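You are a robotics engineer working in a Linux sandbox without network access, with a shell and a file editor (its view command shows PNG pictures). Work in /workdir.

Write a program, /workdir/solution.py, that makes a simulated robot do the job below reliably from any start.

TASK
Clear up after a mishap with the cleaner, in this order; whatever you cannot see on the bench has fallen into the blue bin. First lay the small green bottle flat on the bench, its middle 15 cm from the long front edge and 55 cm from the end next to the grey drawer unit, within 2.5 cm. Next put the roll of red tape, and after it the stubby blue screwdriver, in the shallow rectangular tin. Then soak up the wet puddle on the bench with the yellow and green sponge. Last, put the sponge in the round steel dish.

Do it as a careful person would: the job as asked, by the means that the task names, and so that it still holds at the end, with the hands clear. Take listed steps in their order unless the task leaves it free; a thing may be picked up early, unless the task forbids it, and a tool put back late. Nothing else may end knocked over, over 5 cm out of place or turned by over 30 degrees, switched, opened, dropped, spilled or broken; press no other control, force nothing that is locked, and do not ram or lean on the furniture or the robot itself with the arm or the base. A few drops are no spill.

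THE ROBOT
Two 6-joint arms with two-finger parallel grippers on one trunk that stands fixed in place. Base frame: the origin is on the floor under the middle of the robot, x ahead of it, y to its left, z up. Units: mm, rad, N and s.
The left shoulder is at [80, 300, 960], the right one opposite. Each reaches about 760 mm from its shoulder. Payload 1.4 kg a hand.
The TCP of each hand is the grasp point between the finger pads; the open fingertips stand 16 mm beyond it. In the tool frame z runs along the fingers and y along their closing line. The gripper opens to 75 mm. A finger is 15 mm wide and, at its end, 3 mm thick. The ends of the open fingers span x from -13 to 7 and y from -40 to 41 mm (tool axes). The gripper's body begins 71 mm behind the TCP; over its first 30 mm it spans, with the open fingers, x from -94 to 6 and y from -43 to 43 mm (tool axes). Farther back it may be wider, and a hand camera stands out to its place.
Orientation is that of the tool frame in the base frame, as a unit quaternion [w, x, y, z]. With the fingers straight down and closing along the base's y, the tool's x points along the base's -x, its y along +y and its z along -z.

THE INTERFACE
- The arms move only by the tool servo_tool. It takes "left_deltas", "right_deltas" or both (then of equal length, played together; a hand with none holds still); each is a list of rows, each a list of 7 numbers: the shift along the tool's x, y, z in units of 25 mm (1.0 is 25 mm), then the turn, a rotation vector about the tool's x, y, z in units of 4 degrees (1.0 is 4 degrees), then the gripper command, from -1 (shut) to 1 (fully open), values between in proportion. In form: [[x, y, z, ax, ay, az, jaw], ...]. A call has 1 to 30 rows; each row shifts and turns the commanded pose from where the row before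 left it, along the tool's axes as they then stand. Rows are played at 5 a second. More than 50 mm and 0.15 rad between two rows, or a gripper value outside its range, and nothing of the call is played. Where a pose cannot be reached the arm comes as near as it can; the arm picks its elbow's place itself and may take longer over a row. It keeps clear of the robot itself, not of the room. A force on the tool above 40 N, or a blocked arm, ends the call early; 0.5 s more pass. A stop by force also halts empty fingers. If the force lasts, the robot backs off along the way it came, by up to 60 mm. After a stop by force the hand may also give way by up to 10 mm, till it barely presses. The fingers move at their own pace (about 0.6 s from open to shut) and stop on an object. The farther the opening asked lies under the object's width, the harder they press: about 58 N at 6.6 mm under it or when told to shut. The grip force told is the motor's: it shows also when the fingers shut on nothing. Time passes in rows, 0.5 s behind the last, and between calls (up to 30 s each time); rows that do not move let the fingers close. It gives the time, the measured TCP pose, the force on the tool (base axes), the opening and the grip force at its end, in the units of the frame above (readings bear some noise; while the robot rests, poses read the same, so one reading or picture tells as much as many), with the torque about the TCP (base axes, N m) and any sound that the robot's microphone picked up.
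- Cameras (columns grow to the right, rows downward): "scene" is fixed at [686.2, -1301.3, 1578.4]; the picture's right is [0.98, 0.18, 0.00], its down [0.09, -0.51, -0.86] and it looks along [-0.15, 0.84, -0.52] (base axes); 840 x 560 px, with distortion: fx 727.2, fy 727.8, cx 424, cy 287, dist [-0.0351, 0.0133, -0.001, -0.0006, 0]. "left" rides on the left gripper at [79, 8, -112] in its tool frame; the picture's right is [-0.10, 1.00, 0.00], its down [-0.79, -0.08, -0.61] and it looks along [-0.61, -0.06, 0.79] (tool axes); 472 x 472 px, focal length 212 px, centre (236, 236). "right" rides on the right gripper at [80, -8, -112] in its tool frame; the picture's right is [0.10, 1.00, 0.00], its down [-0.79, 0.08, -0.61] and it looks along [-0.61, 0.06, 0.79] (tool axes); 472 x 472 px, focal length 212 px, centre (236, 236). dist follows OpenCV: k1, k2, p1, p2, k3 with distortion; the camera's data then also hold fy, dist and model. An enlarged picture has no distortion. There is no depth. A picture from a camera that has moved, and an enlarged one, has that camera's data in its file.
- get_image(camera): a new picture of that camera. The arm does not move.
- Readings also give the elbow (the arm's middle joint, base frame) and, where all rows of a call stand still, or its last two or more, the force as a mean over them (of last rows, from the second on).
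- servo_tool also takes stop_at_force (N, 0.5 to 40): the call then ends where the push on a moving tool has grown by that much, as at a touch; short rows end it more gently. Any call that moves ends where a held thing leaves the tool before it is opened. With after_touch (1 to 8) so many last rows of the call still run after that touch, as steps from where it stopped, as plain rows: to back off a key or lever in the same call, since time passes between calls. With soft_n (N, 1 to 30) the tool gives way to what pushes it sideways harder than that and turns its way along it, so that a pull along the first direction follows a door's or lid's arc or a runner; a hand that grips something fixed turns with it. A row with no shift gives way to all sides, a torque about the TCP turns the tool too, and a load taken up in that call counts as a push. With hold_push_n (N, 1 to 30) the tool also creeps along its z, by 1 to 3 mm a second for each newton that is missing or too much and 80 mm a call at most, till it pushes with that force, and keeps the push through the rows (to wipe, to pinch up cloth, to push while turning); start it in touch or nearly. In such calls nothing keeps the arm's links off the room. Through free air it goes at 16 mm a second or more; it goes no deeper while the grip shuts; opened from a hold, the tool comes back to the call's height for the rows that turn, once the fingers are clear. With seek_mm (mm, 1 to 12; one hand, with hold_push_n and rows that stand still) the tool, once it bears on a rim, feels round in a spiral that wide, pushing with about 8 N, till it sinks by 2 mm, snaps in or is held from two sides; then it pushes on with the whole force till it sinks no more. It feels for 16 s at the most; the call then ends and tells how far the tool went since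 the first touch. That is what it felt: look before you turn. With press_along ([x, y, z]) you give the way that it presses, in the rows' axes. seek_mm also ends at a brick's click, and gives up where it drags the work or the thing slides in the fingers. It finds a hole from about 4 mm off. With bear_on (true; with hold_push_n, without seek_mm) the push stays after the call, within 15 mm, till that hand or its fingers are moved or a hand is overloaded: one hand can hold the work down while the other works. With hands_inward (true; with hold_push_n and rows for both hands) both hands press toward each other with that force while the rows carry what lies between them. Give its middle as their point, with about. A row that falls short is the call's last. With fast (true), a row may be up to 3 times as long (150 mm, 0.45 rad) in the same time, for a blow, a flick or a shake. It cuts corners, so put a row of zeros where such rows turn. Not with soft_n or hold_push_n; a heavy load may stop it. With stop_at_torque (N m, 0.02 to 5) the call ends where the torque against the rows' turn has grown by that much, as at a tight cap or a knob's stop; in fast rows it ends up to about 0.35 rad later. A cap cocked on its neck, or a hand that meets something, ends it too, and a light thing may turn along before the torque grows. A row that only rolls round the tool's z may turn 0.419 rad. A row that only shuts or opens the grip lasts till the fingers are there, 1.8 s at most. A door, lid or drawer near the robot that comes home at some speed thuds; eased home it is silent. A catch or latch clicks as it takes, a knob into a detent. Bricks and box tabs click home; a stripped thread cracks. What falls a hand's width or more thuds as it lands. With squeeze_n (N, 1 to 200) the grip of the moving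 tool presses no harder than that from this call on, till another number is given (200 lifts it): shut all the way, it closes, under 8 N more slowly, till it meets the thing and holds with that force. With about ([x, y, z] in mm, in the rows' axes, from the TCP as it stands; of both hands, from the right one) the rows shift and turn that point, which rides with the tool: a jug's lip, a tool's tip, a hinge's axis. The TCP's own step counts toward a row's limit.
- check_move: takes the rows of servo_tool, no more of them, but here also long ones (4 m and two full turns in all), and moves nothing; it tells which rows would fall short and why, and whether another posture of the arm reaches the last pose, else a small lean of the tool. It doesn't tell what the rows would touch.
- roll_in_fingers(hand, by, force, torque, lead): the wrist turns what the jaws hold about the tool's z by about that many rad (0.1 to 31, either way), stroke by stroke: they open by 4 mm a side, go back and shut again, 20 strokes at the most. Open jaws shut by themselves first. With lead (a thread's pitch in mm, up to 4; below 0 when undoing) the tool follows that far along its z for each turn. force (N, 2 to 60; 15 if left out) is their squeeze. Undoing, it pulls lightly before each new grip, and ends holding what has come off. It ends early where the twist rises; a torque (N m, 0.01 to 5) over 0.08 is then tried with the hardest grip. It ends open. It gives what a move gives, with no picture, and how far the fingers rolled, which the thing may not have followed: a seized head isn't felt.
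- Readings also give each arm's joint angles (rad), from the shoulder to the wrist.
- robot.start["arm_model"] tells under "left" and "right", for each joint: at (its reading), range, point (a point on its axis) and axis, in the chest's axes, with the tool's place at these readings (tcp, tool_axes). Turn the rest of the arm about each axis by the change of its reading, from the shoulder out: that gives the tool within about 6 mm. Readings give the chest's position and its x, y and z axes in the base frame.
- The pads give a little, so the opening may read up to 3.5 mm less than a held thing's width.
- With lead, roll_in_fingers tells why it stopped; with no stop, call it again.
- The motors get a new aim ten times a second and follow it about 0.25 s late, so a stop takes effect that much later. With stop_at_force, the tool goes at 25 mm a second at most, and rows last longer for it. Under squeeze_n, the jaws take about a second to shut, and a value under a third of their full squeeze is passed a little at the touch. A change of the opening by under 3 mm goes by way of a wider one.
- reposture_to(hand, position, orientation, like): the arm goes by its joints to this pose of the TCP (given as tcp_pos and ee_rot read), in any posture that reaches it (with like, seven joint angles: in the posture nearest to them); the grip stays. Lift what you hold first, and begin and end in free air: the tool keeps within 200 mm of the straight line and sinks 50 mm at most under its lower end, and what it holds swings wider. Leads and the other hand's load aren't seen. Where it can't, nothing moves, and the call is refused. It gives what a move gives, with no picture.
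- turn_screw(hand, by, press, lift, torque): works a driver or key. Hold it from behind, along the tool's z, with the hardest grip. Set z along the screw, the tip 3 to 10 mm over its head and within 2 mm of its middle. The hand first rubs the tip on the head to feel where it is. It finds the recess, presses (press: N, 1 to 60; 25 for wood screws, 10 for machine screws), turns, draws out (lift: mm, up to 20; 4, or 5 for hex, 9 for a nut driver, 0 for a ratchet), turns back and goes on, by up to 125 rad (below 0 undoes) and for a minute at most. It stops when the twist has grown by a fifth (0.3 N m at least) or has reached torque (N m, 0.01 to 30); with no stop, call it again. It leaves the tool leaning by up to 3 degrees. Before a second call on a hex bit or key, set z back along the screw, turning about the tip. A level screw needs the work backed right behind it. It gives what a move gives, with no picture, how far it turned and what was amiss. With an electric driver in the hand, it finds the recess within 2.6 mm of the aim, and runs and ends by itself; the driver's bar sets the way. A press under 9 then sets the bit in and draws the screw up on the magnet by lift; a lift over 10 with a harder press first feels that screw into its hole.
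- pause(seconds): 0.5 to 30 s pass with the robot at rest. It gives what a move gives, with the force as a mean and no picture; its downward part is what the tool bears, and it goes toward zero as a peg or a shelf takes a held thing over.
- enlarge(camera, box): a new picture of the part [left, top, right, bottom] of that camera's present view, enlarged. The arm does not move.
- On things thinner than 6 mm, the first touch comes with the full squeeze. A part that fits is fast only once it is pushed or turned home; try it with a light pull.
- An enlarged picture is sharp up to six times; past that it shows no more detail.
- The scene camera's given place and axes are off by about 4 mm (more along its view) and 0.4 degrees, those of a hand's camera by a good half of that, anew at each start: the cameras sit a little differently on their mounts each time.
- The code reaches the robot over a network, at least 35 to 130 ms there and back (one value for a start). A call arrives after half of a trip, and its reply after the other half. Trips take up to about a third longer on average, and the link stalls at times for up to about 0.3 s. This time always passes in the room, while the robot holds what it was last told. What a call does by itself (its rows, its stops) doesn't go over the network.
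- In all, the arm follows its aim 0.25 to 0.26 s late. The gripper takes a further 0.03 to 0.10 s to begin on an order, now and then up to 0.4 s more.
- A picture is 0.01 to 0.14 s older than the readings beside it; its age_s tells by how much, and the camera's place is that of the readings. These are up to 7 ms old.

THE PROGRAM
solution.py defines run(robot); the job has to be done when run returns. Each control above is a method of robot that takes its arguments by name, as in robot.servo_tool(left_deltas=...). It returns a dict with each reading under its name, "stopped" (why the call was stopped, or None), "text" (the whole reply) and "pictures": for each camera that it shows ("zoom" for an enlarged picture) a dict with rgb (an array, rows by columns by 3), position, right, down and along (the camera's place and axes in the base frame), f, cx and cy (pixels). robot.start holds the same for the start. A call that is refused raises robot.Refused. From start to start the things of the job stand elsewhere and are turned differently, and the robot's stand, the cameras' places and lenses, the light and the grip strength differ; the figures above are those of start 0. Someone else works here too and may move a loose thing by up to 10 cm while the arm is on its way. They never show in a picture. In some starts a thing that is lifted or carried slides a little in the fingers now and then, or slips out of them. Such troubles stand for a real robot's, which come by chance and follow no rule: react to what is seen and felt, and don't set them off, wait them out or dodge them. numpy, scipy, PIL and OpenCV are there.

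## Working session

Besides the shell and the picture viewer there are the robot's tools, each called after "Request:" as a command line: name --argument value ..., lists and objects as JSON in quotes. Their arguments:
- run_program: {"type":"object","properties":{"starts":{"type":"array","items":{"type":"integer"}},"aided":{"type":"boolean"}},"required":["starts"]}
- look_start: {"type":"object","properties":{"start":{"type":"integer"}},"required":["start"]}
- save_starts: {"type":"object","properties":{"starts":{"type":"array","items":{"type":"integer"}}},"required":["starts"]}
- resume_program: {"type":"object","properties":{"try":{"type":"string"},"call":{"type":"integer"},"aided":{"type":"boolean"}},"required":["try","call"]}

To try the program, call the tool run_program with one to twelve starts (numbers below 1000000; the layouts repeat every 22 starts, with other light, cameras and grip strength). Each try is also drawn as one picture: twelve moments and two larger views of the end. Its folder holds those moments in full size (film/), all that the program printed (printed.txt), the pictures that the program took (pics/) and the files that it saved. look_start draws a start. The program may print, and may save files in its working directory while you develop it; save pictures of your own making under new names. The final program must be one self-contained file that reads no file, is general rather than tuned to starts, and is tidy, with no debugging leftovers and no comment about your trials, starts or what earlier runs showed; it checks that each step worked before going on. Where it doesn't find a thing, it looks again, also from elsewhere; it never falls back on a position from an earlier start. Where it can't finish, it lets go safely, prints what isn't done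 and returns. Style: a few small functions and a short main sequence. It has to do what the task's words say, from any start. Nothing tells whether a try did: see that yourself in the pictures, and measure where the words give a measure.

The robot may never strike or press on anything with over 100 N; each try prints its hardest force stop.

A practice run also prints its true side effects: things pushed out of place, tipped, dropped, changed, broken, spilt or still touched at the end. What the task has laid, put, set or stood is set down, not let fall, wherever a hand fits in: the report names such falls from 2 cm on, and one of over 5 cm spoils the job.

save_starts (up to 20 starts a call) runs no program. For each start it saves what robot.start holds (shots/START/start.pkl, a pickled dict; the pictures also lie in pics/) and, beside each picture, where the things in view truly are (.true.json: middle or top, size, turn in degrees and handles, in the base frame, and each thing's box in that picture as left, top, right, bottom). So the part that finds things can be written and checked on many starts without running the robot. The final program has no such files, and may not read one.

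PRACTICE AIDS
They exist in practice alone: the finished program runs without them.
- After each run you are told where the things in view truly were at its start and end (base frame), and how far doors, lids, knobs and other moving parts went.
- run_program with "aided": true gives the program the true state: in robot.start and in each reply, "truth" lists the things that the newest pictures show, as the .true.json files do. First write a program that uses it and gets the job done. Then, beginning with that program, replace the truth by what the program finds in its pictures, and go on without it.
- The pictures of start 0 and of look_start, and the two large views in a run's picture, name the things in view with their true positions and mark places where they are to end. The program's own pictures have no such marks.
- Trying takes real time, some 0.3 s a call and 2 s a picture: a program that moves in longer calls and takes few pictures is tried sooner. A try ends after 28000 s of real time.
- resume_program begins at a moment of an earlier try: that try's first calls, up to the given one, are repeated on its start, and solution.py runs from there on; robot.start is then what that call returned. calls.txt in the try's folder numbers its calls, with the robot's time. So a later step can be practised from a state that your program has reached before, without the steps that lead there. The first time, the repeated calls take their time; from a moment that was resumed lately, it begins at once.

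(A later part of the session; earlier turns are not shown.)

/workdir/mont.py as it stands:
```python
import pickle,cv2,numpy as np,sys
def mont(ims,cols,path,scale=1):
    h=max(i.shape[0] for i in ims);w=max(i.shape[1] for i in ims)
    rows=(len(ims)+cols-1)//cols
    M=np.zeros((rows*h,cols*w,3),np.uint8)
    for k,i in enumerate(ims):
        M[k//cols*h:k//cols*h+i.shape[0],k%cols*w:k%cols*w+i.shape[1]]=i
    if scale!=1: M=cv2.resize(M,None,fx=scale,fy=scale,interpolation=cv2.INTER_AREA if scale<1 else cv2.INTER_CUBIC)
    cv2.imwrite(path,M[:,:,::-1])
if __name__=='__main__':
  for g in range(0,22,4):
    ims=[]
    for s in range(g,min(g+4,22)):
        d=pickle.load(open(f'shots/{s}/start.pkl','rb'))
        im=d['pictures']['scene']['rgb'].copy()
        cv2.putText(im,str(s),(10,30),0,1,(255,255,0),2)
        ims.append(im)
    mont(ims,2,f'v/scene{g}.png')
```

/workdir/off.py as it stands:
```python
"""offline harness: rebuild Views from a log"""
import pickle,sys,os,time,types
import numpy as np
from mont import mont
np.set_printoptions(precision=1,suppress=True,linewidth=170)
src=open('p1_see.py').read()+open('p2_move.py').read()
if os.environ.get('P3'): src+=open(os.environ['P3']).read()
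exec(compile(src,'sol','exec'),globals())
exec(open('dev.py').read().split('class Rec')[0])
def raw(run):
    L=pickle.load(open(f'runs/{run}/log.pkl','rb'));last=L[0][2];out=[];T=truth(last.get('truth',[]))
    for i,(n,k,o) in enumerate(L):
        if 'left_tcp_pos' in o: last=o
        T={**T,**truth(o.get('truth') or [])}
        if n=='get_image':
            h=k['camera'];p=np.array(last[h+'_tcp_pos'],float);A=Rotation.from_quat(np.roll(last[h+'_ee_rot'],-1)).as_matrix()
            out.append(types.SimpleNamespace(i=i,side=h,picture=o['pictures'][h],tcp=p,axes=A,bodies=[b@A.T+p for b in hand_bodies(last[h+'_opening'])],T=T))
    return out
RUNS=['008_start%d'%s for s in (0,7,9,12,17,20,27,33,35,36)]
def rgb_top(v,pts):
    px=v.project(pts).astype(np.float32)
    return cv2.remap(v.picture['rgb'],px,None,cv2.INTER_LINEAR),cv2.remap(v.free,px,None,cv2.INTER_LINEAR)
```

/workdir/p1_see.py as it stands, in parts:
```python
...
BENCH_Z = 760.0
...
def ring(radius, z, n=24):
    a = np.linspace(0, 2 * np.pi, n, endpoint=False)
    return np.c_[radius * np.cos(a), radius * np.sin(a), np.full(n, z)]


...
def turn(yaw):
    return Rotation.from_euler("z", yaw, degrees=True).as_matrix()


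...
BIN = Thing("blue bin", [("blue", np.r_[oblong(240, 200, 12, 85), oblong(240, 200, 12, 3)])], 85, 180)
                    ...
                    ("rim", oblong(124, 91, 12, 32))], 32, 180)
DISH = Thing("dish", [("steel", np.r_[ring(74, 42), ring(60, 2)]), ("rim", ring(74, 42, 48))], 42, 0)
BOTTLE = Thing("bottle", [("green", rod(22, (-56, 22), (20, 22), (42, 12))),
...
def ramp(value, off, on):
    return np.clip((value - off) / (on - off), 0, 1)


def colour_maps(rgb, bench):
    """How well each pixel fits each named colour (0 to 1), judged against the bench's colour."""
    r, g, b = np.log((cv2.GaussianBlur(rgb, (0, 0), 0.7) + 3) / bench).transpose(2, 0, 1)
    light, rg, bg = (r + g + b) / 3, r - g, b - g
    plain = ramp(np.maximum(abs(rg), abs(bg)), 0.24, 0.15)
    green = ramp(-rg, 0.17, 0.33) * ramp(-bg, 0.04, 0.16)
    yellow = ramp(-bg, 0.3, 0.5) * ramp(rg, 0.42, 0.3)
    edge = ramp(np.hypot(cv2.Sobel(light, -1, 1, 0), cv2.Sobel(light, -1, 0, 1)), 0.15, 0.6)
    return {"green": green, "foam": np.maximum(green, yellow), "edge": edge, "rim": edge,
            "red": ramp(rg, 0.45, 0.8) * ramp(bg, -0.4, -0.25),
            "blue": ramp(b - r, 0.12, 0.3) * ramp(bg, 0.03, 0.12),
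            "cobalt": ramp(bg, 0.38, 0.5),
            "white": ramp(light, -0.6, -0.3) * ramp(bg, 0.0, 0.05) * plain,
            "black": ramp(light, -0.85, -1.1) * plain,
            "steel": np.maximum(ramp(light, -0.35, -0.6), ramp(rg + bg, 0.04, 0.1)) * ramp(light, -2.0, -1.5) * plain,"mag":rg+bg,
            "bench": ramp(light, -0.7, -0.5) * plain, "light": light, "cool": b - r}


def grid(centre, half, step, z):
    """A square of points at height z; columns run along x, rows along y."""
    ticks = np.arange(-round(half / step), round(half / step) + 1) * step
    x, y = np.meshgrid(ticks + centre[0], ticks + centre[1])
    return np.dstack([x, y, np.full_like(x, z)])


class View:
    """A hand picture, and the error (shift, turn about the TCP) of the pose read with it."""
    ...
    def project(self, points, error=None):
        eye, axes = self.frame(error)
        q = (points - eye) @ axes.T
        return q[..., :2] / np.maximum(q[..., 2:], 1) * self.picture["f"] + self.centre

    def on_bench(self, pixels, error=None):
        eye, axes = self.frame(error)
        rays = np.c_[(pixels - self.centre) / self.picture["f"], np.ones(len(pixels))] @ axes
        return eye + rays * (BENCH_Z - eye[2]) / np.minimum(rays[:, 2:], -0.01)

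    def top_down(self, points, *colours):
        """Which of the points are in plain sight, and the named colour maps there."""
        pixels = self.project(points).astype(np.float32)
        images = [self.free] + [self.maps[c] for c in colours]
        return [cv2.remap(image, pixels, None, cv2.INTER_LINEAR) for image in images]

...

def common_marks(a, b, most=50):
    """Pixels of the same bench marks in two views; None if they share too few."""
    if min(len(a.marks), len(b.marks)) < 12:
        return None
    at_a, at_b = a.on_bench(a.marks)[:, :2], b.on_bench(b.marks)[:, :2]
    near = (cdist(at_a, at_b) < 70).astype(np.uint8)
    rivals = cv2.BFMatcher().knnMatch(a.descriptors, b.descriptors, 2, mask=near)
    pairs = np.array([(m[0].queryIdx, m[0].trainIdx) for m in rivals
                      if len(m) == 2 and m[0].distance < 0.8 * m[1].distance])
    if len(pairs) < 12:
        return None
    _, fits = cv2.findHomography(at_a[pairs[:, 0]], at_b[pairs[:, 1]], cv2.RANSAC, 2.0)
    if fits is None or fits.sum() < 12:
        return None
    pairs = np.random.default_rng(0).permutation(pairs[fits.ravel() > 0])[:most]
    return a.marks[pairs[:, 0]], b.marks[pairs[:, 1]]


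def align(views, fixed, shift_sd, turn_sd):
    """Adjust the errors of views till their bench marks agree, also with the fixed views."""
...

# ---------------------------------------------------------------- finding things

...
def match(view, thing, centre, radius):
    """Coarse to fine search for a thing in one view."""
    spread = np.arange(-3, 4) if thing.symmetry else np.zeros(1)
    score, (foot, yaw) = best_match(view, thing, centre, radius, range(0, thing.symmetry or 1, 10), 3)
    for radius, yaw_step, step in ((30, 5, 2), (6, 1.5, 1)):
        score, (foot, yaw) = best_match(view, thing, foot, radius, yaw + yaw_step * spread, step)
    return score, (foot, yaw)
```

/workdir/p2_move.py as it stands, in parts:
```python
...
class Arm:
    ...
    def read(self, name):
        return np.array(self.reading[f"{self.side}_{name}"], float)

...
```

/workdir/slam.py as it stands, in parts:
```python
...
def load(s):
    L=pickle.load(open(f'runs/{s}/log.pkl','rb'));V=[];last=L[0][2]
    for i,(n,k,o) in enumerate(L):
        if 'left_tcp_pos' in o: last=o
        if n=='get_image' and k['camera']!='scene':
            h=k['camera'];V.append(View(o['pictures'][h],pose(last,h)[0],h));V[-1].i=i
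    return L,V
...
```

View /workdir/v/m.png

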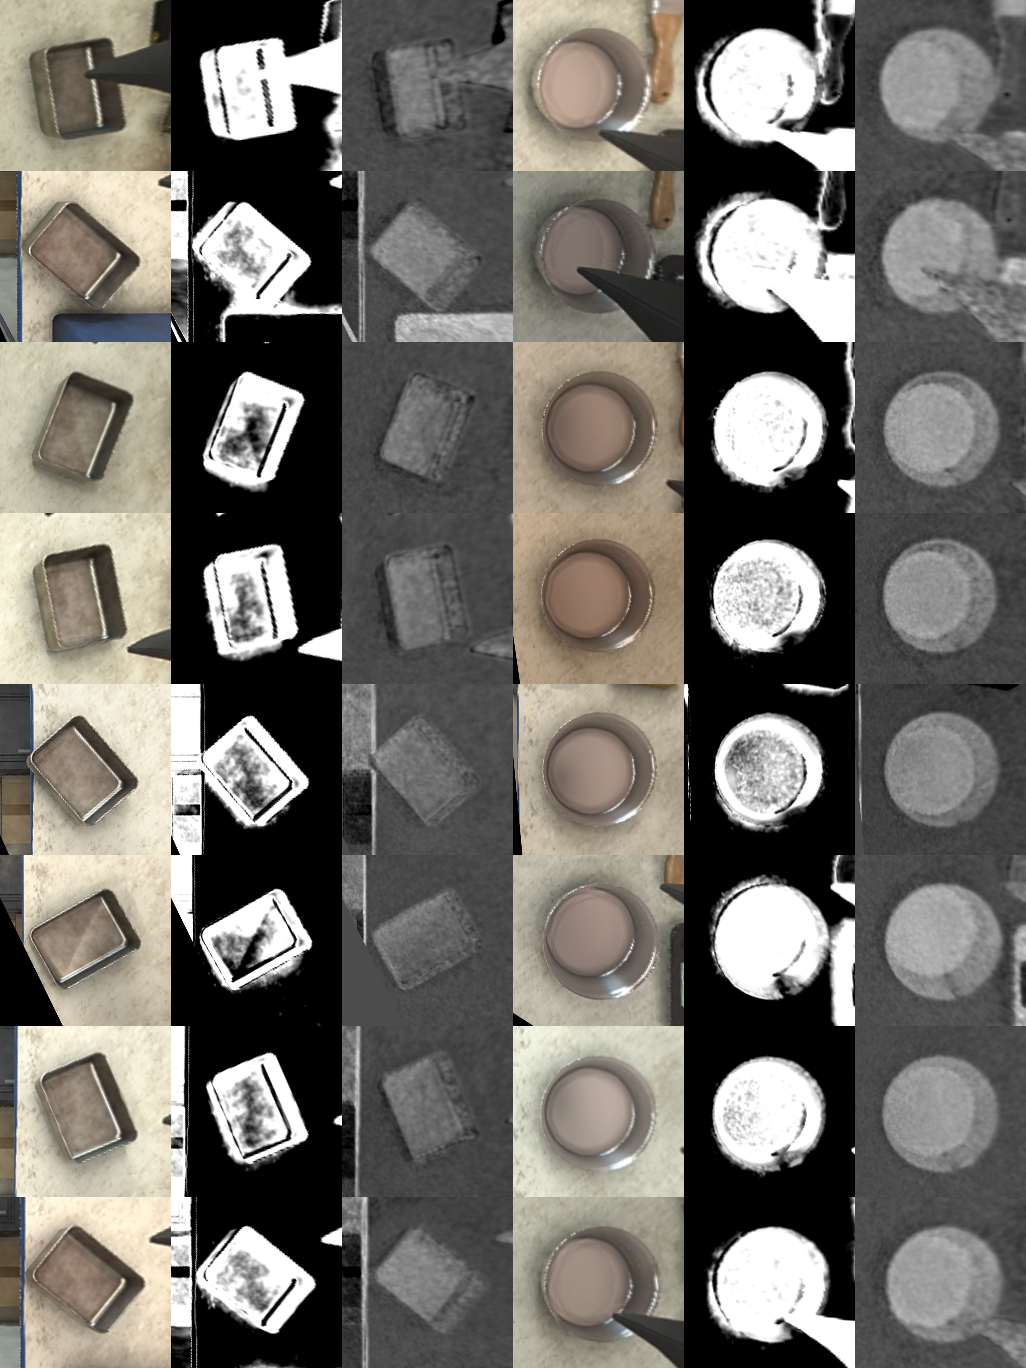

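```bash
cd /workdir && cat > t5.py <<'E'
exec(open('off.py').read())
def find_edge(views, inward, angles):
    points = grid([550, 0], 800, 2, BENCH_Z)[:, 250:550]
    rise, seen = 0, 0
    for view in views:
        (free_a, outer), (free_b, inner) = (view.top_down(points + side * inward, "light") for side in (-3, 3))
        rise, seen = rise + free_a * free_b * np.clip(inner - outer, -0.3, 0.3), seen + free_a * free_b
    lines = []
    for normal in (turn(angle) @ inward for angle in angles):
        sums = np.bincount((points @ normal / 2 + 1000.5).astype(int).ravel(), (rise / np.maximum(seen, 1)).ravel())
        sums = np.convolve(sums,[.25,.5,.25],'same');k=sums.argmax();s2=sums.copy();s2[k-6:k+7]=0
        lines.append((sums.max(), normal, (sums.argmax() - 1000) * 2, s2.max()))
    return max(lines, key=lambda line: line[0])
for run in RUNS:
    R=raw(run);E=pickle.load(open(f'v/err_{run}.pkl','rb'))
    V=[View(r.picture,r.tcp,r.bodies,E[k]) for k,r in enumerate(R[:6])]
    t=time.time()
    s,n,d,s2=find_edge(V,np.array([1.,0,0]),np.arange(-4,4.1,.25));a=np.degrees(np.arctan2(n[1],n[0]))
    s_,n_,d_,s2_=find_edge(V,np.array([0,-1.,0]),[a])
    goal=n*(d+150)+n_*(d_+550)
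    B=R[-1].T[BIN][0]
    sc,(f,yaw)=match(V[1],BIN,[500,-200],300)
    print(run,'front %.0f/%.0f ang %.2f end %.0f/%.0f'%(s,s2,a,s_,s2_),'goal-true',(goal-B-[10,210,0])[:2],'bin-true',(f-B)[:2],round(yaw,1),'t%.1f'%(time.time()-t))
E
export OMP_NUM_THREADS=1 OPENBLAS_NUM_THREADS=1; time python3 t5.py
```

```text
008_start0 front 190/28 ang 0.25 end 56/17 goal-true [-2.1 -1.5] bin-true [2. 2.] 91.5 t1.2
008_start7 front 184/35 ang 0.00 end 46/14 goal-true [-2.  0.] bin-true [1. 0.] 90.0 t0.9
008_start9 front 194/48 ang 0.00 end 60/19 goal-true [0. 4.] bin-true [2. 0.] 90.0 t1.2
008_start12 front 203/39 ang -0.25 end 62/21 goal-true [ 0.1 -6.3] bin-true [ 2. -1.] 90.0 t1.1
008_start17 front 180/46 ang -0.25 end 57/21 goal-true [ 0.1 -0.3] bin-true [2. 0.] 90.0 t1.1
008_start20 front 181/46 ang 0.00 end 67/21 goal-true [2. 4.] bin-true [ 1. -1.] 90.0 t1.2
008_start27 front 196/34 ang 0.25 end 58/18 goal-true [-0.2  6.3] bin-true [4. 0.] 90.0 t1.3
008_start33 front 192/34 ang 0.00 end 57/15 goal-true [4. 6.] bin-true [ 6. -2.] 90.0 t1.2
008_start35 front 191/37 ang 0.00 end 62/21 goal-true [0. 2.] bin-true [-2.  2.] 90.0 t1.2
008_start36 front 190/33 ang 0.25 end 53/15 goal-true [-0.2  8.5] bin-true [3. 1.] 90.0 t1.5
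real	0m47.927s
user	0m49.273s
sys	0m4.107s
```

```bash
cd /workdir && python3 - <<'E'
s=open('p1_see.py').read()
s=s.replace('''"steel": np.maximum(ramp(light, -0.35, -0.6), ramp(rg + bg, 0.04, 0.1)) * ramp(light, -2.0, -1.5) * plain,"mag":rg+bg,''','''"sheen": sheen, "steel": np.maximum(sheen, ramp(light, -0.3, -0.6) * metal),''')
s=s.replace('''    edge = ramp(np.hypot(''','''    metal = ramp(light, -2.0, -1.5) * plain
    sheen = ramp(cv2.GaussianBlur(rg + bg, (0, 0), 1), 0.01, 0.05) * metal
    edge = ramp(np.hypot(''')
s=s.replace('''[("steel", np.r_[ring(74, 42), ring(60, 2)]), ("rim", ring(74, 42, 48))]''','''[("sheen", ring(74, 42, 48)), ("rim", ring(74, 42, 48))]''')
open('p1_see.py','w').write(s)
E
cat > t6.py <<'E'
exec(open('off.py').read())
def build(run,verbose=False):
    R=raw(run);B=R[-1].T[BIN][0];V=[]
    def mk(r,e):
        v=View(r.picture,r.tcp,r.bodies,e.copy());v.side=r.side;v.T=r.T;v.i=r.i
        p=v.on_bench(v.marks);keep=(p[:,0]>B[0]-132)&(p[:,1]<B[1]+752)
        v.marks,v.descriptors=v.marks[keep],v.descriptors[keep];return v
    E=pickle.load(open(f'v/err_{run}.pkl','rb'))
    V=[mk(r,e) for r,e in zip(R[:6],E)]
    for v in V: v.error=np.zeros(6)
    align(V,[],5,3)
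    for r in R[6:]:
        prev=[v for v in V if v.side==r.side][-1];v=mk(r,prev.error);d=np.linalg.norm(v.tcp-prev.tcp)
        near=sorted(V,key=lambda w:np.linalg.norm(w.tcp-v.tcp))[:4]
        links=align([v],near,1+.025*d,.25+.008*d);V.append(v)
        v.info=' '.join('%d:%d/%.1f'%(a.i,len(ia),np.median(np.linalg.norm(b.project(a.on_bench(ia))-ib,axis=1))) for a,b,(ia,ib) in links)
    return V
if __name__=='__main__':
  for run in RUNS[int(sys.argv[1])::2]:
    V=build(run)
    pickle.dump([v.error for v in V],open(f'v/errs_{run}.pkl','wb'))
    print(run)
    for k,v in enumerate(V):
        if k>=6 and run[9:] in('7','33','27','0'): print('  ',v.i,v.side[0],v.tcp.round(),v.error,len(v.marks),v.info)
E
export OMP_NUM_THREADS=1 OPENBLAS_NUM_THREADS=1; python3 t6.py 0 > /tmp/o0 & python3 t6.py 1 > /tmp/o1; wait; cat /tmp/o0 /tmp/o1
```

```text
008_start0
   14 l [602. 135. 943.] [-2.1 -1.3  2.8 -0.3 -1.6 -1.7] 744 12:50/0.6 10:50/0.7 2:50/0.8
   18 l [660. 113. 897.] [-2.6  2.4  3.1 -0.  -1.6 -1.5] 447 14:50/0.5 12:22/0.9 10:22/1.3
   21 l [661. 111. 836.] [-2.3  1.9  4.2 -0.  -1.6 -1.5] 255 18:50/0.4 14:50/0.5 12:36/1.2 10:33/1.3
   24 l [504. 121. 908.] [ 1.2 -1.5 -0.  -1.1 -1.5 -1.2] 1028 14:50/0.3 12:50/0.5 18:50/0.4 21:50/0.3
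   26 l [615. 317. 942.] [-3.   0.5  2.2 -0.2 -1.5 -1.7] 720 10:50/0.8 14:50/0.4 18:50/0.4 24:50/0.5
   28 l [588. 480. 938.] [-3.3  1.5  2.8  0.1 -1.7 -1.6] 526 26:50/0.4 8:50/0.7 10:50/0.4 14:21/0.4
   30 r [ 602. -483.  944.] [-1.1  0.8  1.3  1.8 -1.  -1.5] 1027 6:50/0.6 4:50/0.6
   32 r [ 552. -181.  940.] [-1.9  1.5  1.6  0.8 -0.8 -1.8] 634 4:50/0.5 2:50/0.4 30:50/0.3 24:50/0.3
   34 r [ 536. -133.  908.] [-0.7 -1.9  0.7  0.4 -0.8 -2. ] 434 32:21/0.6 2:13/0.7 24:28/0.9
   40 r [ 534. -129.  869.] [-0.7 -1.9  1.2  0.3 -0.8 -2.1] 343 34:50/0.3 32:16/0.6
   44 r [ 534. -129.  840.] [-1.3 -1.5  0.5  0.3 -0.9 -2. ] 203 40:50/0.4 34:50/0.6
008_start9
008_start17
008_start27
   14 l [513. 133. 943.] [ 1.5  5.8 -1.9  1.3  2.2 -0.7] 1070 12:50/0.4 10:50/0.4 2:50/0.4 8:50/0.4
   22 l [572. 112. 907.] [ 1.4  7.7 -4.7  1.4  2.2 -0.5] 795 14:50/0.5 12:50/0.5 10:50/0.8 2:50/0.5
   30 l [568. 110. 852.] [ 1.6  8.7 -4.9  1.4  2.4 -0.5] 623 22:50/0.5 14:50/0.5 12:50/0.7 10:50/0.9
   33 l [447. 114. 914.] [ 2.4  7.7 -1.5  1.3  2.1 -0.3] 967 14:50/0.3 12:50/0.3 22:50/0.3 30:50/0.3
   35 l [491. 330. 941.] [-0.2  2.8  0.9 -0.4  2.2 -0.4] 1123 10:50/0.3 14:50/0.3 8:50/0.4 33:50/0.3
   37 l [464. 479. 940.] [ 0.1  0.5  0.3 -1.7  1.8 -0.5] 875 8:50/0.3 35:50/0.3 10:50/0.3 14:50/0.3
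   39 r [ 477. -502.  935.] [-7.9 10.1 -7.3  1.9  8.1  1.2] 1200 6:50/0.3 4:50/0.4
   41 r [ 550. -170.  958.] [-16.7 -13.7 -26.5  -4.8   9.    1. ] 637 4:50/0.4 2:50/0.3
   43 r [ 459. -129.  936.] [-16.7 -13.7 -26.5  -4.8   9.    1. ] 276 
   47 r [ 491. -117.  884.] [-30.9 -26.7 -30.4   0.7   5.5   1.1] 245 43:50/3.9 41:21/45.0
   50 r [ 493. -118.  850.] [-32.  -23.1 -29.9   0.5   4.8   1.1] 126 47:50/1.0 43:45/4.4
008_start35
008_start7
   14 l [633.  37. 942.] [1.2 3.8 1.3 1.4 0.2 2.8] 388 
   19 l [686.  15. 899.] [ 3.9  4.7 -3.6  0.6  0.6  2.4] 121 14:46/0.6
   27 l [686.  12. 850.] [ 6.8  8.8 -3.6  0.5  1.1  2.8] 76 14:35/1.2
   30 l [494. 112. 913.] [-0.4  1.9 -0.1  1.2  0.1  2.6] 1137 12:50/0.5 14:20/4.4 10:50/0.5
   32 l [623. 371. 944.] [-18.3 -24.7 -10.    4.2  -5.9   6.2] 668 10:40/3.4 8:36/2.2 30:50/2.7 14:50/7.3
   34 l [607. 499. 946.] [-23.9 -21.5  -2.4   3.2  -5.2   5.9] 379 32:50/2.3 8:18/8.1 10:23/6.0
   36 r [ 503. -386.  942.] [-0.9 -2.5 -0.8  0.3  0.4  1.7] 766 4:50/0.3 6:50/0.3 2:22/0.6
   38 r [ 553. -179.  943.] [-0.8 -1.4 -2.3 -0.9  0.1  1.6] 757 4:50/0.4 2:50/0.5 36:50/0.4 14:14/2.9
   40 r [ 534. -129.  912.] [-0.6 -2.7  3.2  0.8 -0.3  2.4] 385 38:28/5.7 2:18/1.8 14:38/1.1
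   48 r [ 532. -136.  866.] [-1.7 -0.7  1.5  1.5 -0.3  2.7] 235 40:50/0.5 38:17/6.8 14:29/1.0
   54 r [ 535. -136.  840.] [-1.1 -0.5  0.1  1.1 -0.2  2.7] 147 48:50/0.7 40:50/0.8
008_start12
008_start20
008_start33
   14 l [630.  43. 940.] [ 2.9  8.9 -1.   3.   2.9 -0.2] 494 
   22 l [686.  25. 893.] [ 8.5  7.2 -7.3  2.9  2.8  0.1] 204 14:50/0.8
   28 l [679.  25. 846.] [  9.5  11.2 -10.5   2.8   3.1   0. ] 188 22:18/0.7 14:50/0.9
   31 l [494. 110. 922.] [-2.3  8.9 -4.3  1.9  2.  -0.6] 1114 12:50/0.6 14:21/3.6 10:50/0.5
   33 l [588. 327. 949.] [-6.   1.6 -3.5  0.5  2.7 -0.2] 1027 10:50/1.0 31:50/0.7 8:50/1.0 14:50/9.4
   35 l [558. 478. 944.] [-3.7 -4.  -3.6 -0.8  3.  -0.1] 729 33:50/0.5 8:50/0.8 10:50/0.8 31:50/0.7
   37 r [ 504. -441.  943.] [-1.2  1.5  0.6  0.3  2.9  1.6] 1047 6:50/0.4 4:50/0.2 2:39/0.4
   39 r [ 555. -181.  942.] [-4.1 -3.5 -2.2 -2.   1.9  1.4] 747 4:50/0.4 2:50/0.5 14:13/11.7
   41 r [ 538. -127.  911.] [ 2.3 -9.3 10.3 -1.4  1.4  0.6] 389 39:26/13.5 14:46/1.9
   49 r [ 534. -120.  861.] [ 4.1 -6.1  9.4 -1.4  1.8  1.1] 313 41:50/0.5 39:24/13.4 14:50/1.4
   53 r [ 531. -122.  831.] [ 5.5 -7.8  7.  -1.6  2.   0.8] 156 49:50/0.6 41:50/0.8
008_start36
```

```bash
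cd /workdir && python3 - <<'E'
s=open('p1_see.py').read()
a=s.index('def common_marks');b=s.index('# ---------------------------------------------------------------- finding things')
s=s[:a]+'''def common_marks(view, others, most=120):
    """Links (other view, view, pixels there, pixels here) by bench marks that fit one plane."""
    here, pairs = view.on_bench(view.marks)[:, :2], []
    for k, other in enumerate(others):
        if min(len(view.marks), len(other.marks)) >= 12:
            there = other.on_bench(other.marks)[:, :2]
            near = (cdist(there, here) < 70).astype(np.uint8)
            rivals = cv2.BFMatcher().knnMatch(other.descriptors, view.descriptors, 2, mask=near)
            pairs += [(k, m[0].queryIdx, m[0].trainIdx, *there[m[0].queryIdx]) for m in rivals
                      if len(m) == 2 and m[0].distance < 0.8 * m[1].distance]
    if len(pairs) < 12:
        return []
    pairs, there = np.array(pairs)[:, :3].astype(int), np.array(pairs)[:, 3:]
    _, fits = cv2.findHomography(there, here[pairs[:, 2]], cv2.RANSAC, 2.0)
    if fits is None or len(set(pairs[fits.ravel() > 0, 2])) < 12:
        return []
    which, theirs, mine = np.random.default_rng(0).permutation(pairs[fits.ravel() > 0])[:most].T
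    return [(others[k], view, others[k].marks[theirs[which == k]], view.marks[mine[which == k]])
            for k in set(which)]


def align(views, links, shift_sd, turn_sd):
    """Adjust the errors of these views till the linked marks agree."""
    expected = np.array([view.error for view in views])

    def misfit(change):
        change = change.reshape(-1, 6)
        for view, error in zip(views, expected + change):
            view.error = error
        gaps = [(b.project(a.on_bench(in_a)) - in_b).ravel() for a, b, in_a, in_b in links]
        return np.concatenate([(change / np.repeat([shift_sd, turn_sd], 3)).ravel()]
                              + [gap / (1 + gap ** 2) ** 0.25 for gap in gaps])

    misfit(least_squares(misfit, np.zeros(expected.size), max_nfev=20).x)


'''+s[b:]
open('p1_see.py','w').write(s)
E
cat > t6.py <<'E'
exec(open('off.py').read())
from itertools import combinations
def bearing(side,p): return np.degrees(np.arctan2(p[1]-(300 if side=='left' else -300),p[0]-60))
def build(run):
    R=raw(run);B=R[-1].T[BIN][0];V=[]
    def mk(r,e):
        v=View(r.picture,r.tcp,r.bodies,e.copy());v.side=r.side;v.T=r.T;v.i=r.i
        p=v.on_bench(v.marks);keep=(p[:,0]>B[0]-132)&(p[:,1]<B[1]+752)
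        v.marks,v.descriptors=v.marks[keep],v.descriptors[keep];return v
    E=pickle.load(open(f'v/err_{run}.pkl','rb'))
    V=[mk(r,e) for r,e in zip(R[:6],E)]
    links=[l for a,b in combinations(V,2) if np.linalg.norm(a.tcp-b.tcp)<450 for l in common_marks(b,[a],60)]
    for v in V: v.error=np.zeros(6)
    align(V,links,4,3);A=list(V)
    for r in R[6:]:
        prev=[v for v in V if v.side==r.side][-1]
        e=(prev.error.reshape(2,3)@turn(bearing(r.side,r.tcp)-bearing(r.side,prev.tcp)).T).ravel()
        v=mk(r,e);d=max(np.linalg.norm(v.tcp-prev.tcp),np.linalg.norm(v.picture['position']-prev.picture['position']))
        near=V[:6]+sorted(V[6:],key=lambda w:np.linalg.norm(w.tcp-v.tcp))[:3];t=time.time()
        links=common_marks(v,near)
        if links: align([v],links,1+.025*d,.25+.008*d);V.append(v)
        A.append(v)
        v.info='chg %s t%.1f '%(v.error-e,time.time()-t)+' '.join('%d:%d/%.1f'%(a.i,len(ia),np.median(np.linalg.norm(b.project(a.on_bench(ia))-ib,axis=1))) for a,b,ia,ib in links if len(ia)>4)
    return A
if __name__=='__main__':
  for run in RUNS[int(sys.argv[1])::2]:
    V=build(run)
    pickle.dump([v.error for v in V],open(f'v/errs_{run}.pkl','wb'))
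    print(run)
    for k,v in enumerate(V):
        if k>=6 and run[9:] in('7','33','27'): print('  ',v.i,v.side[0],v.error,len(v.marks),v.info)
E
export OMP_NUM_THREADS=1 OPENBLAS_NUM_THREADS=1; python3 t6.py 0 > /tmp/o0 & python3 t6.py 1 > /tmp/o1; wait; cat /tmp/o0 /tmp/o1
```

```text
008_start0
008_start9
008_start17
008_start27
   14 l [ 1.2  6.4 -1.8  1.1  2.2 -0.7] 1033 chg [ 0.7 -1.  -0.5 -0.   0.  -0.1] t0.2 2:16/0.4 4:5/0.3 8:5/0.3 10:35/0.4 12:59/0.3
   22 l [ 1.4  8.2 -4.3  1.3  2.3 -0.5] 803 chg [ 0.2  1.7 -2.5  0.2  0.1  0.1] t0.2 2:16/0.4 4:6/0.5 8:7/0.6 10:14/0.7 12:23/0.5 14:54/0.6
   30 l [ 1.4  9.1 -4.8  1.2  2.4 -0.5] 602 chg [ 0.   0.9 -0.5 -0.1  0.1  0. ] t0.2 2:6/0.9 8:6/0.9 10:15/0.7 12:16/0.7 22:35/0.5 14:41/0.5
   33 l [ 2.3  8.3 -1.3  1.2  2.1 -0.4] 964 chg [ 0.  -0.6  3.5 -0.2 -0.1  0.1] t0.2 2:10/0.4 10:25/0.2 12:32/0.3 14:30/0.3 22:11/0.3 30:8/0.3
   35 l [-0.1  3.5  0.5 -0.5  2.2 -0.5] 1116 chg [ 2.1 -4.8  1.8 -0.6 -0.2 -0.1] t0.3 8:15/0.2 10:24/0.2 12:27/0.3 14:17/0.3 33:22/0.2 22:11/0.4
   37 l [ 0.1  0.6 -0.4 -1.7  1.8 -0.5] 896 chg [ 1.3 -2.7 -0.9 -0.5 -0.1 -0.1] t0.2 8:29/0.2 10:27/0.3 12:12/0.5 35:30/0.3 14:12/0.3 33:10/0.1
   39 r [-8.3 10.6 -8.6  1.9  8.2  1.2] 1196 chg [ -6.4   0.6 -10.2   0.8   1.8  -0.2] t0.3 2:16/0.3 4:40/0.3 6:64/0.3
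   41 r [-16.7 -14.6 -27.1  -4.7   9.2   1. ] 684 chg [ -3.5 -17.2 -18.5  -0.8   1.8  -0.2] t0.2 2:30/0.3 4:20/0.3 6:11/0.5 10:11/0.4 12:5/0.6 22:19/0.3 30:12/0.5 33:12/0.3
   43 r [-1.4 -6.6 -3.2 -3.5  4.9  1.4] 267 chg [13.  10.3 23.9  2.5 -3.5  0.4] t0.2 2:5/1.0 10:20/0.8 12:15/1.0 41:12/0.5 33:12/0.9 22:32/0.8
   47 r [-2.6 -7.1 -6.5 -3.9  5.4  1.3] 326 chg [-1.2 -0.5 -3.3 -0.3  0.5 -0.1] t0.2 2:5/0.4 4:6/0.5 10:11/1.1 12:9/1.7 43:53/0.5 41:26/0.5 33:10/0.8
   50 r [-2.9 -6.2 -6.2 -3.7  5.4  1.4] 165 chg [-0.2  0.9  0.3  0.2 -0.   0.1] t0.2 10:8/1.5 12:7/1.6 47:55/0.4 43:34/0.7 41:9/0.8
008_start35
008_start7
   14 l [0.9 3.6 1.6 1.4 0.6 2.9] 378 chg [0. 0. 0. 0. 0. 0.] t0.0 
   19 l [0.9 3.6 1.6 1.4 0.6 2.9] 124 chg [0. 0. 0. 0. 0. 0.] t0.0 
   27 l [0.9 3.6 1.6 1.4 0.6 2.9] 104 chg [0. 0. 0. 0. 0. 0.] t0.0 
   30 l [0.6 1.2 0.3 1.5 0.8 2.6] 1123 chg [-0.3 -2.4 -1.3  0.1  0.2 -0.3] t0.2 2:14/0.4 4:10/0.2 8:5/0.8 10:45/0.3 12:46/0.3
   32 l [-0.6 -1.4 -0.9 -0.4  1.4  2.8] 698 chg [-0.5 -2.8 -1.1 -1.3  0.   0.2] t0.2 8:18/0.5 10:18/0.5 12:39/0.5 30:44/0.4
   34 l [-0.8 -3.2 -1.4 -1.   1.5  3.1] 389 chg [-0.5 -1.7 -0.5 -0.2  0.2  0.2] t0.1 8:15/0.6 10:15/0.5 32:85/0.4 30:5/0.6
   36 r [-0.6 -2.2 -0.6  0.2  0.3  1.8] 768 chg [ 0.6 -0.9  0.5 -0.1 -0.1 -0.1] t0.4 4:54/0.3 6:53/0.4 12:5/0.8
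   38 r [ 0.6 -1.7 -2.1 -0.9  0.5  1.8] 748 chg [ 0.3  0.5 -1.5 -1.   0.1  0.1] t0.3 2:15/0.2 4:11/0.4 10:17/0.4 12:19/0.4 36:11/0.5 30:38/0.3 32:5/0.2
   40 r [-2.2 -2.1 -2.6  0.1  0.2  1.8] 400 chg [-3.  -0.5 -0.5  1.1 -0.2 -0.1] t0.1 2:15/0.3 4:7/0.3 10:15/0.6 12:23/0.8 38:22/0.5 30:25/0.6
   48 r [-3.5  0.2 -2.7  0.2  0.2  2. ] 230 chg [-1.2  2.3 -0.2  0.1  0.1  0.3] t0.2 2:7/0.7 12:8/1.1 40:77/0.4 38:17/0.5 30:5/0.4
   54 r [-3.4 -0.7 -3.8  0.3  0.2  2. ] 149 chg [ 0.1 -0.9 -1.   0.  -0.  -0. ] t0.1 48:57/0.5 40:53/0.6
008_start12
008_start20
008_start33
   14 l [  0.6   7.5 -16.5   2.9   3.1  -0.3] 513 chg [ -1.4  -2.3 -16.1   0.4  -0.2  -0.1] t0.2 10:7/0.8 12:5/1.2
   22 l [  1.9   6.9 -17.3   2.9   3.    0.1] 173 chg [ 1.4 -0.6 -0.8  0.1 -0.1  0.5] t0.1 14:64/0.7
   28 l [  3.1  10.7 -17.5   2.7   3.3  -0.2] 152 chg [ 1.2  3.8 -0.2 -0.2  0.3 -0.3] t0.1 2:5/2.3 10:9/1.7 12:5/2.5 22:21/0.7 14:56/0.7
   31 l [ 0.6  7.7 -3.2  2.4  3.3 -0.5] 1102 chg [-2.4 -3.  14.2 -0.3 -0.  -0.4] t0.2 2:16/0.5 4:12/0.3 8:6/0.6 10:40/0.4 12:42/0.3
   33 l [-2.9  1.9 -4.3  0.4  3.9 -0.4] 1038 chg [-0.  -5.3 -1.1 -0.2 -0.1  0.2] t0.2 2:6/0.8 8:23/0.5 10:27/0.5 12:20/0.6 31:33/0.4 14:9/0.5
   35 l [-2.2 -4.2 -3.8 -0.9  3.8 -0.4] 722 chg [ 1.1 -5.2  0.6 -0.2 -0.1  0. ] t0.2 8:33/0.4 10:15/0.5 12:6/0.5 33:54/0.3 31:10/0.2
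   37 r [-1.1  1.2  1.   0.2  2.8  1.6] 1044 chg [-0.1 -2.9  0.8 -0.2 -0.  -0.2] t0.2 2:5/0.3 4:58/0.2 6:55/0.4
   39 r [-2.3 -4.6 -2.1 -2.   2.4  1.6] 756 chg [-0.7 -5.  -3.1 -0.7 -0.2 -0. ] t0.2 2:30/0.3 4:23/0.4 6:7/0.5 10:26/0.3 12:28/0.4 14:5/0.3
   41 r [ 2.5 -0.  -1.7 -1.8  2.5  1.8] 391 chg [4.3 4.7 0.3 0.4 0.4 0.1] t0.2 2:11/0.3 4:6/0.2 10:10/0.8 12:17/1.1 39:14/0.7 14:46/0.5 22:16/1.0
   49 r [ 2.3  1.9 -1.5 -1.7  2.5  2.1] 268 chg [-0.2  1.9  0.2  0.2 -0.   0.4] t0.1 12:10/1.4 41:66/0.5 39:14/0.6 14:20/1.0
   53 r [ 3.3 -0.1 -2.4 -1.7  2.6  1.9] 138 chg [ 1.  -2.1 -0.9  0.   0.1 -0.2] t0.2 2:5/0.6 10:10/1.4 12:8/1.6 49:45/0.6 41:43/0.7 39:5/0.3
008_start36
```

```bash
cd /workdir && cat > t7.py <<'E'
exec(open('t6.py').read().split("if __name__")[0])
ims=[]
for run in ('008_start33','008_start7'):
    V=build(run)
    for k in (6,7,8):
        v=V[k];im=v.picture['rgb'].copy()
        for p in v.marks: cv2.circle(im,tuple(p.astype(int)),1,(0,0,255),-1)
        for a,b,ia,ib in common_marks(v,V[:6]):
            for p in ib: cv2.circle(im,tuple(p.astype(int)),3,(255,0,0),1)
        ims.append(im[:400])
mont(ims,3,'v/m.png',1)
E
export OMP_NUM_THREADS=1 OPENBLAS_NUM_THREADS=1; python3 t7.py
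```

```text
(no output)
```

View /workdir/v/m.png

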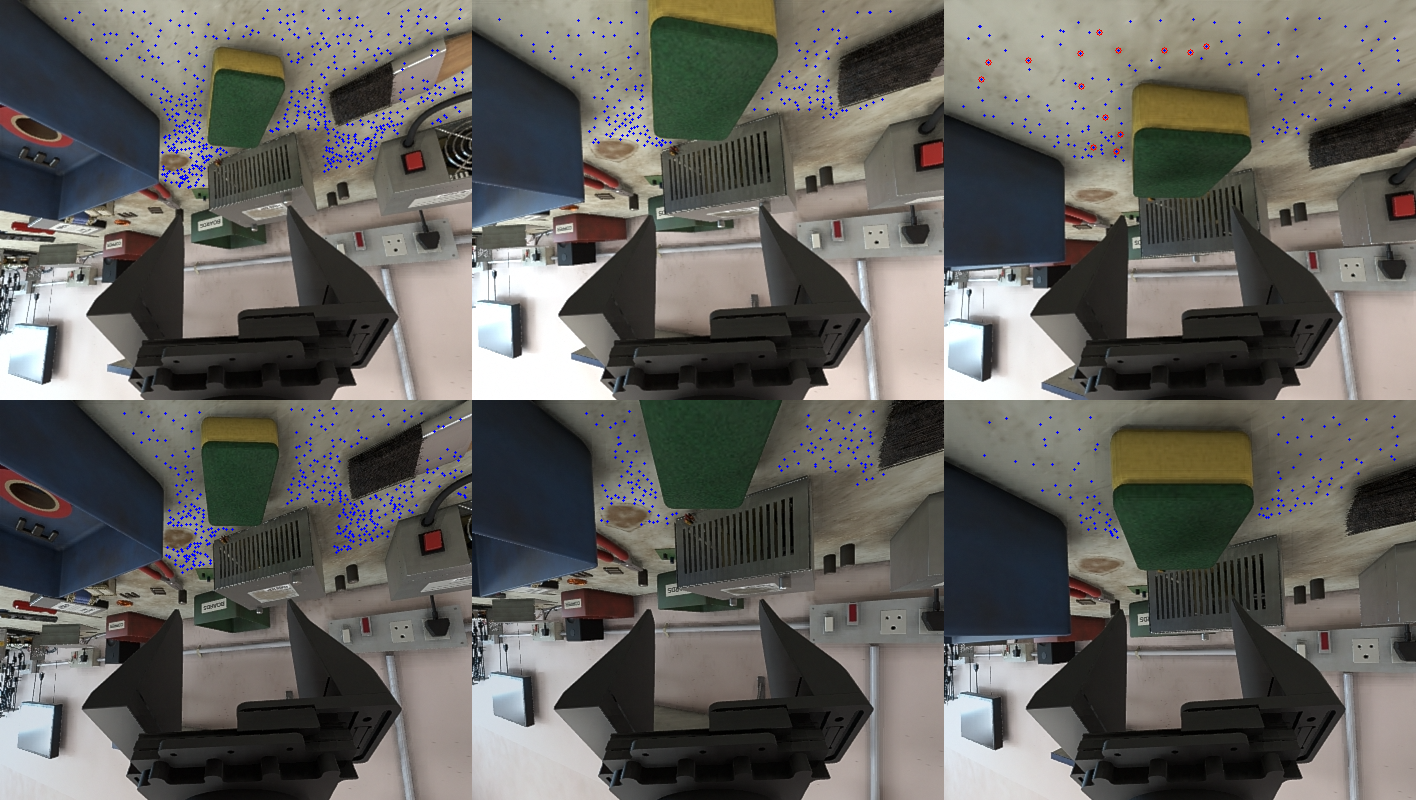

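```bash
cd /workdir && sed -i 's/1+.025\*d,.25+.008\*d/1+.01*d,.2+.003*d/' t6.py && cat > t8.py <<'E'
exec(open('t6.py').read().split("if __name__")[0])
for run in RUNS[int(sys.argv[1])::2]:
    V=build(run);T=V[-1].T;BIN.pose=None;out=[run[9:]]
    for th,idx in [(BIN,[0,1]),(TIN,[1,2,12]),(DISH,[3,4,5,10]),(SPONGE,[4,5,6,7,8]),(BOTTLE,[13,14,15]),(TAPE,[13,14,15]),(DRIVER,[13,14,15,16])]:
        o=[];fp=0
        for i in idx:
            v=V[i];sc,(f,yaw)=match(v,th,T[th][0],130)
            if th is BIN: BIN.pose=(f,yaw)
            sy=th.symmetry or 1;dy=(yaw-T[th][1]+sy/2)%sy-sy/2;e=(f-T[th][0])[:2]
            o.append('%.2f(%.0f,%.0f,%.0f)'%(sc,*e,dy) if np.linalg.norm(e)<25 else 'X%.2f'%sc)
        for v in V[:6]+[V[9],V[12]]:
            sc,(f,yaw)=match(v,th,v.on_bench(np.array([[236,150.]]))[0],300)
            if np.linalg.norm((f-T[th][0])[:2])>40: fp=max(fp,sc)
        out.append(th.name[:4]+' '+' '.join(o)+' fp%.2f'%fp)
    print(' | '.join(out),flush=True)
E
export OMP_NUM_THREADS=1 OPENBLAS_NUM_THREADS=1; time (python3 t8.py 0 > /tmp/o0 & python3 t8.py 1 > /tmp/o1; wait); cat /tmp/o0 /tmp/o1
```

```text
0 | blue 0.57(1,3,-2) 0.54(2,1,2) fp0.21 | tin 0.44(-3,6,0) 0.47(-3,5,2) 0.42(-3,5,0) fp0.32 | dish 0.32(-3,-1,0) 0.43(-4,-1,0) 0.33(-4,-2,0) 0.42(-4,-1,0) fp0.14 | spon 0.43(-2,2,1) 0.41(-2,0,-0) 0.88(-4,1,-0) 0.75(-4,1,1) 0.89(-4,1,-2) fp0.45 | bott 0.78(-1,3,1) 0.66(0,-2,1) 0.63(-2,2,-0) fp0.28 | tape 0.85(-3,2,0) 0.81(-2,2,0) 0.66(-2,2,0) fp0.19 | scre 0.51(-3,2,-2) 0.43(-2,2,0) 0.42(-1,4,0) 0.34(-1,-10,-180) fp0.39
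9 | blue 0.63(2,0,0) 0.74(3,0,0) fp0.11 | tin 0.33(1,0,-2) 0.46(1,-1,-0) 0.50(2,-2,-0) fp0.26 | dish 0.39(1,4,0) 0.55(2,2,0) 0.39(3,0,0) 0.57(2,2,0) fp0.12 | spon 0.83(3,1,-1) 0.67(3,1,-1) 0.89(3,1,-1) 0.89(2,1,0) 0.89(2,1,0) fp0.46 | bott 0.81(2,1,1) 0.68(2,-4,-0) 0.65(2,-2,-0) fp0.24 | tape 0.86(2,0,0) 0.76(2,0,0) 0.62(3,0,0) fp0.19 | scre 0.50(2,2,-2) 0.44(2,2,0) 0.43(2,2,0) 0.42(2,2,0) fp0.30
17 | blue 0.62(-2,1,0) 0.63(2,0,0) fp0.17 | tin 0.34(7,12,-0) 0.46(-2,1,1) 0.43(-1,1,-0) fp0.41 | dish 0.24(1,1,0) 0.59(2,0,0) 0.35(2,-1,0) 0.62(2,0,0) fp0.14 | spon 0.83(0,0,-1) 0.73(0,0,-1) 0.87(0,0,0) 0.92(0,0,0) 0.91(0,0,0) fp0.43 | bott 0.80(0,2,1) 0.66(0,-3,-0) 0.65(-1,1,-0) fp0.29 | tape 0.86(0,1,0) 0.72(0,1,0) 0.61(1,1,0) fp0.18 | scre 0.49(0,2,-2) 0.44(0,2,0) 0.42(0,3,0) 0.41(0,3,0) fp0.30
27 | blue 0.73(3,0,0) 0.68(4,-1,0) fp0.18 | tin 0.58(3,-3,2) 0.55(3,-4,2) 0.54(4,-4,1) fp0.45 | dish 0.45(0,3,0) 0.44(1,3,0) 0.28(1,2,0) 0.48(0,2,0) fp0.14 | spon 0.82(1,2,1) 0.71(3,2,1) 0.88(2,2,1) 0.89(2,2,1) 0.89(1,2,-0) fp0.44 | bott 0.84(3,0,1) 0.65(2,-2,-0) 0.65(2,-3,-0) fp0.28 | tape 0.89(3,0,0) 0.66(1,1,0) 0.63(2,0,0) fp0.19 | scre 0.52(2,2,-2) 0.41(1,3,0) 0.39(2,2,0) 0.33(2,2,0) fp0.32
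35 | blue 0.53(-2,0,0) 0.58(-2,1,0) fp0.14 | tin 0.29(-1,13,1) 0.49(0,3,-2) 0.52(0,3,-2) fp0.25 | dish 0.27(-2,2,0) 0.47(-1,0,0) 0.23(0,-1,0) 0.60(-1,0,0) fp0.14 | spon 0.84(0,1,1) 0.73(-1,1,2) 0.89(-1,1,1) 0.90(-1,1,1) 0.91(-1,1,1) fp0.45 | bott 0.82(0,1,1) 0.69(1,-2,1) 0.66(1,-1,1) fp0.24 | tape 0.85(0,1,0) 0.77(0,0,0) 0.62(1,0,0) fp0.19 | scre 0.46(0,2,-2) 0.42(0,1,0) 0.43(0,2,0) 0.36(0,3,0) fp0.29
7 | blue 0.66(1,0,0) 0.64(1,0,0) fp0.17 | tin 0.47(0,1,-1) 0.47(-1,-1,0) 0.37(1,0,-1) fp0.32 | dish 0.48(0,0,0) 0.37(-1,0,0) 0.30(0,-1,0) 0.42(0,0,0) fp0.16 | spon 0.80(0,0,-0) 0.76(1,0,1) 0.71(10,5,-4) 0.46(19,0,-9) 0.46(7,-4,-0) fp0.44 | bott 0.82(1,1,1) 0.68(0,-4,-0) 0.65(0,-1,-0) fp0.27 | tape 0.87(1,0,0) 0.78(0,0,0) 0.63(1,0,0) fp0.17 | scre 0.52(1,2,-3) 0.42(0,1,0) 0.43(0,2,0) 0.43(0,3,0) fp0.31
12 | blue 0.64(0,-1,-2) 0.64(1,-2,0) fp0.19 | tin 0.52(-3,-2,-0) 0.49(-3,-1,-0) 0.60(-2,-3,-0) fp0.47 | dish 0.22(1,-4,0) 0.60(0,-4,0) 0.25(0,-3,0) 0.61(0,-4,0) fp0.14 | spon 0.80(-2,-2,0) 0.59(0,-2,-1) 0.90(-2,-2,-1) 0.87(-2,-2,-1) 0.92(-2,-2,0) fp0.44 | bott 0.81(-1,0,-0) 0.67(-2,-5,-0) 0.66(-2,-5,-0) fp0.23 | tape 0.85(-1,-1,0) 0.74(-2,-1,0) 0.63(-1,-1,0) fp0.18 | scre 0.51(-1,1,-2) 0.41(-2,1,0) 0.41(-1,2,-2) 0.40(-2,2,0) fp0.33
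20 | blue 0.68(1,-1,0) 0.61(0,-1,0) fp0.18 | tin 0.31(6,13,0) 0.48(0,-2,-1) 0.42(0,-2,-1) fp0.25 | dish 0.44(3,0,0) 0.48(4,1,0) X0.03 0.49(3,1,0) fp0.15 | spon 0.68(1,-1,1) 0.54(1,0,1) 0.87(2,0,-1) 0.90(2,0,-0) 0.89(1,0,-1) fp0.43 | bott 0.80(1,-1,1) 0.67(1,-1,1) 0.54(0,-1,-0) fp0.26 | tape 0.86(1,-1,0) 0.73(1,-1,0) 0.65(1,-1,0) fp0.20 | scre 0.51(1,1,-2) 0.43(1,0,0) 0.43(1,1,0) 0.39(1,1,0) fp0.29
33 | blue 0.71(7,-2,0) 0.67(6,-1,0) fp0.16 | tin 0.50(5,-3,-0) 0.50(5,-4,1) 0.50(6,-4,-0) fp0.47 | dish 0.38(5,2,0) 0.40(4,2,0) 0.37(5,0,0) 0.47(4,2,0) fp0.19 | spon 0.43(7,-1,2) 0.43(6,2,2) 0.88(6,1,0) 0.75(7,-1,-1) 0.87(6,0,0) fp0.44 | bott 0.83(6,-1,1) 0.69(4,-3,-0) 0.60(4,-5,-0) fp0.28 | tape 0.89(6,-1,0) 0.77(4,-2,0) 0.54(5,-1,0) fp0.18 | scre 0.51(5,1,-2) 0.41(4,0,0) 0.37(5,1,-2) 0.40(4,1,0) fp0.30
36 | blue 0.74(3,1,0) 0.62(3,1,0) fp0.16 | tin 0.41(2,0,-1) 0.44(1,0,0) 0.49(2,0,0) fp0.42 | dish 0.40(1,3,0) 0.37(0,5,0) 0.26(0,3,0) 0.42(0,3,0) fp0.17 | spon 0.42(2,3,-0) 0.28(0,4,4) 0.90(0,3,1) 0.84(0,3,1) 0.90(0,3,1) fp0.44 | bott 0.82(2,1,1) 0.68(1,1,1) 0.65(1,0,1) fp0.29 | tape 0.88(2,1,0) 0.75(2,1,0) 0.64(2,1,0) fp0.18 | scre 0.51(1,3,-3) 0.40(1,2,0) 0.39(1,3,0) 0.39(1,3,0) fp0.30
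real	2m34.758s
user	4m51.987s
sys	0m9.173s
```

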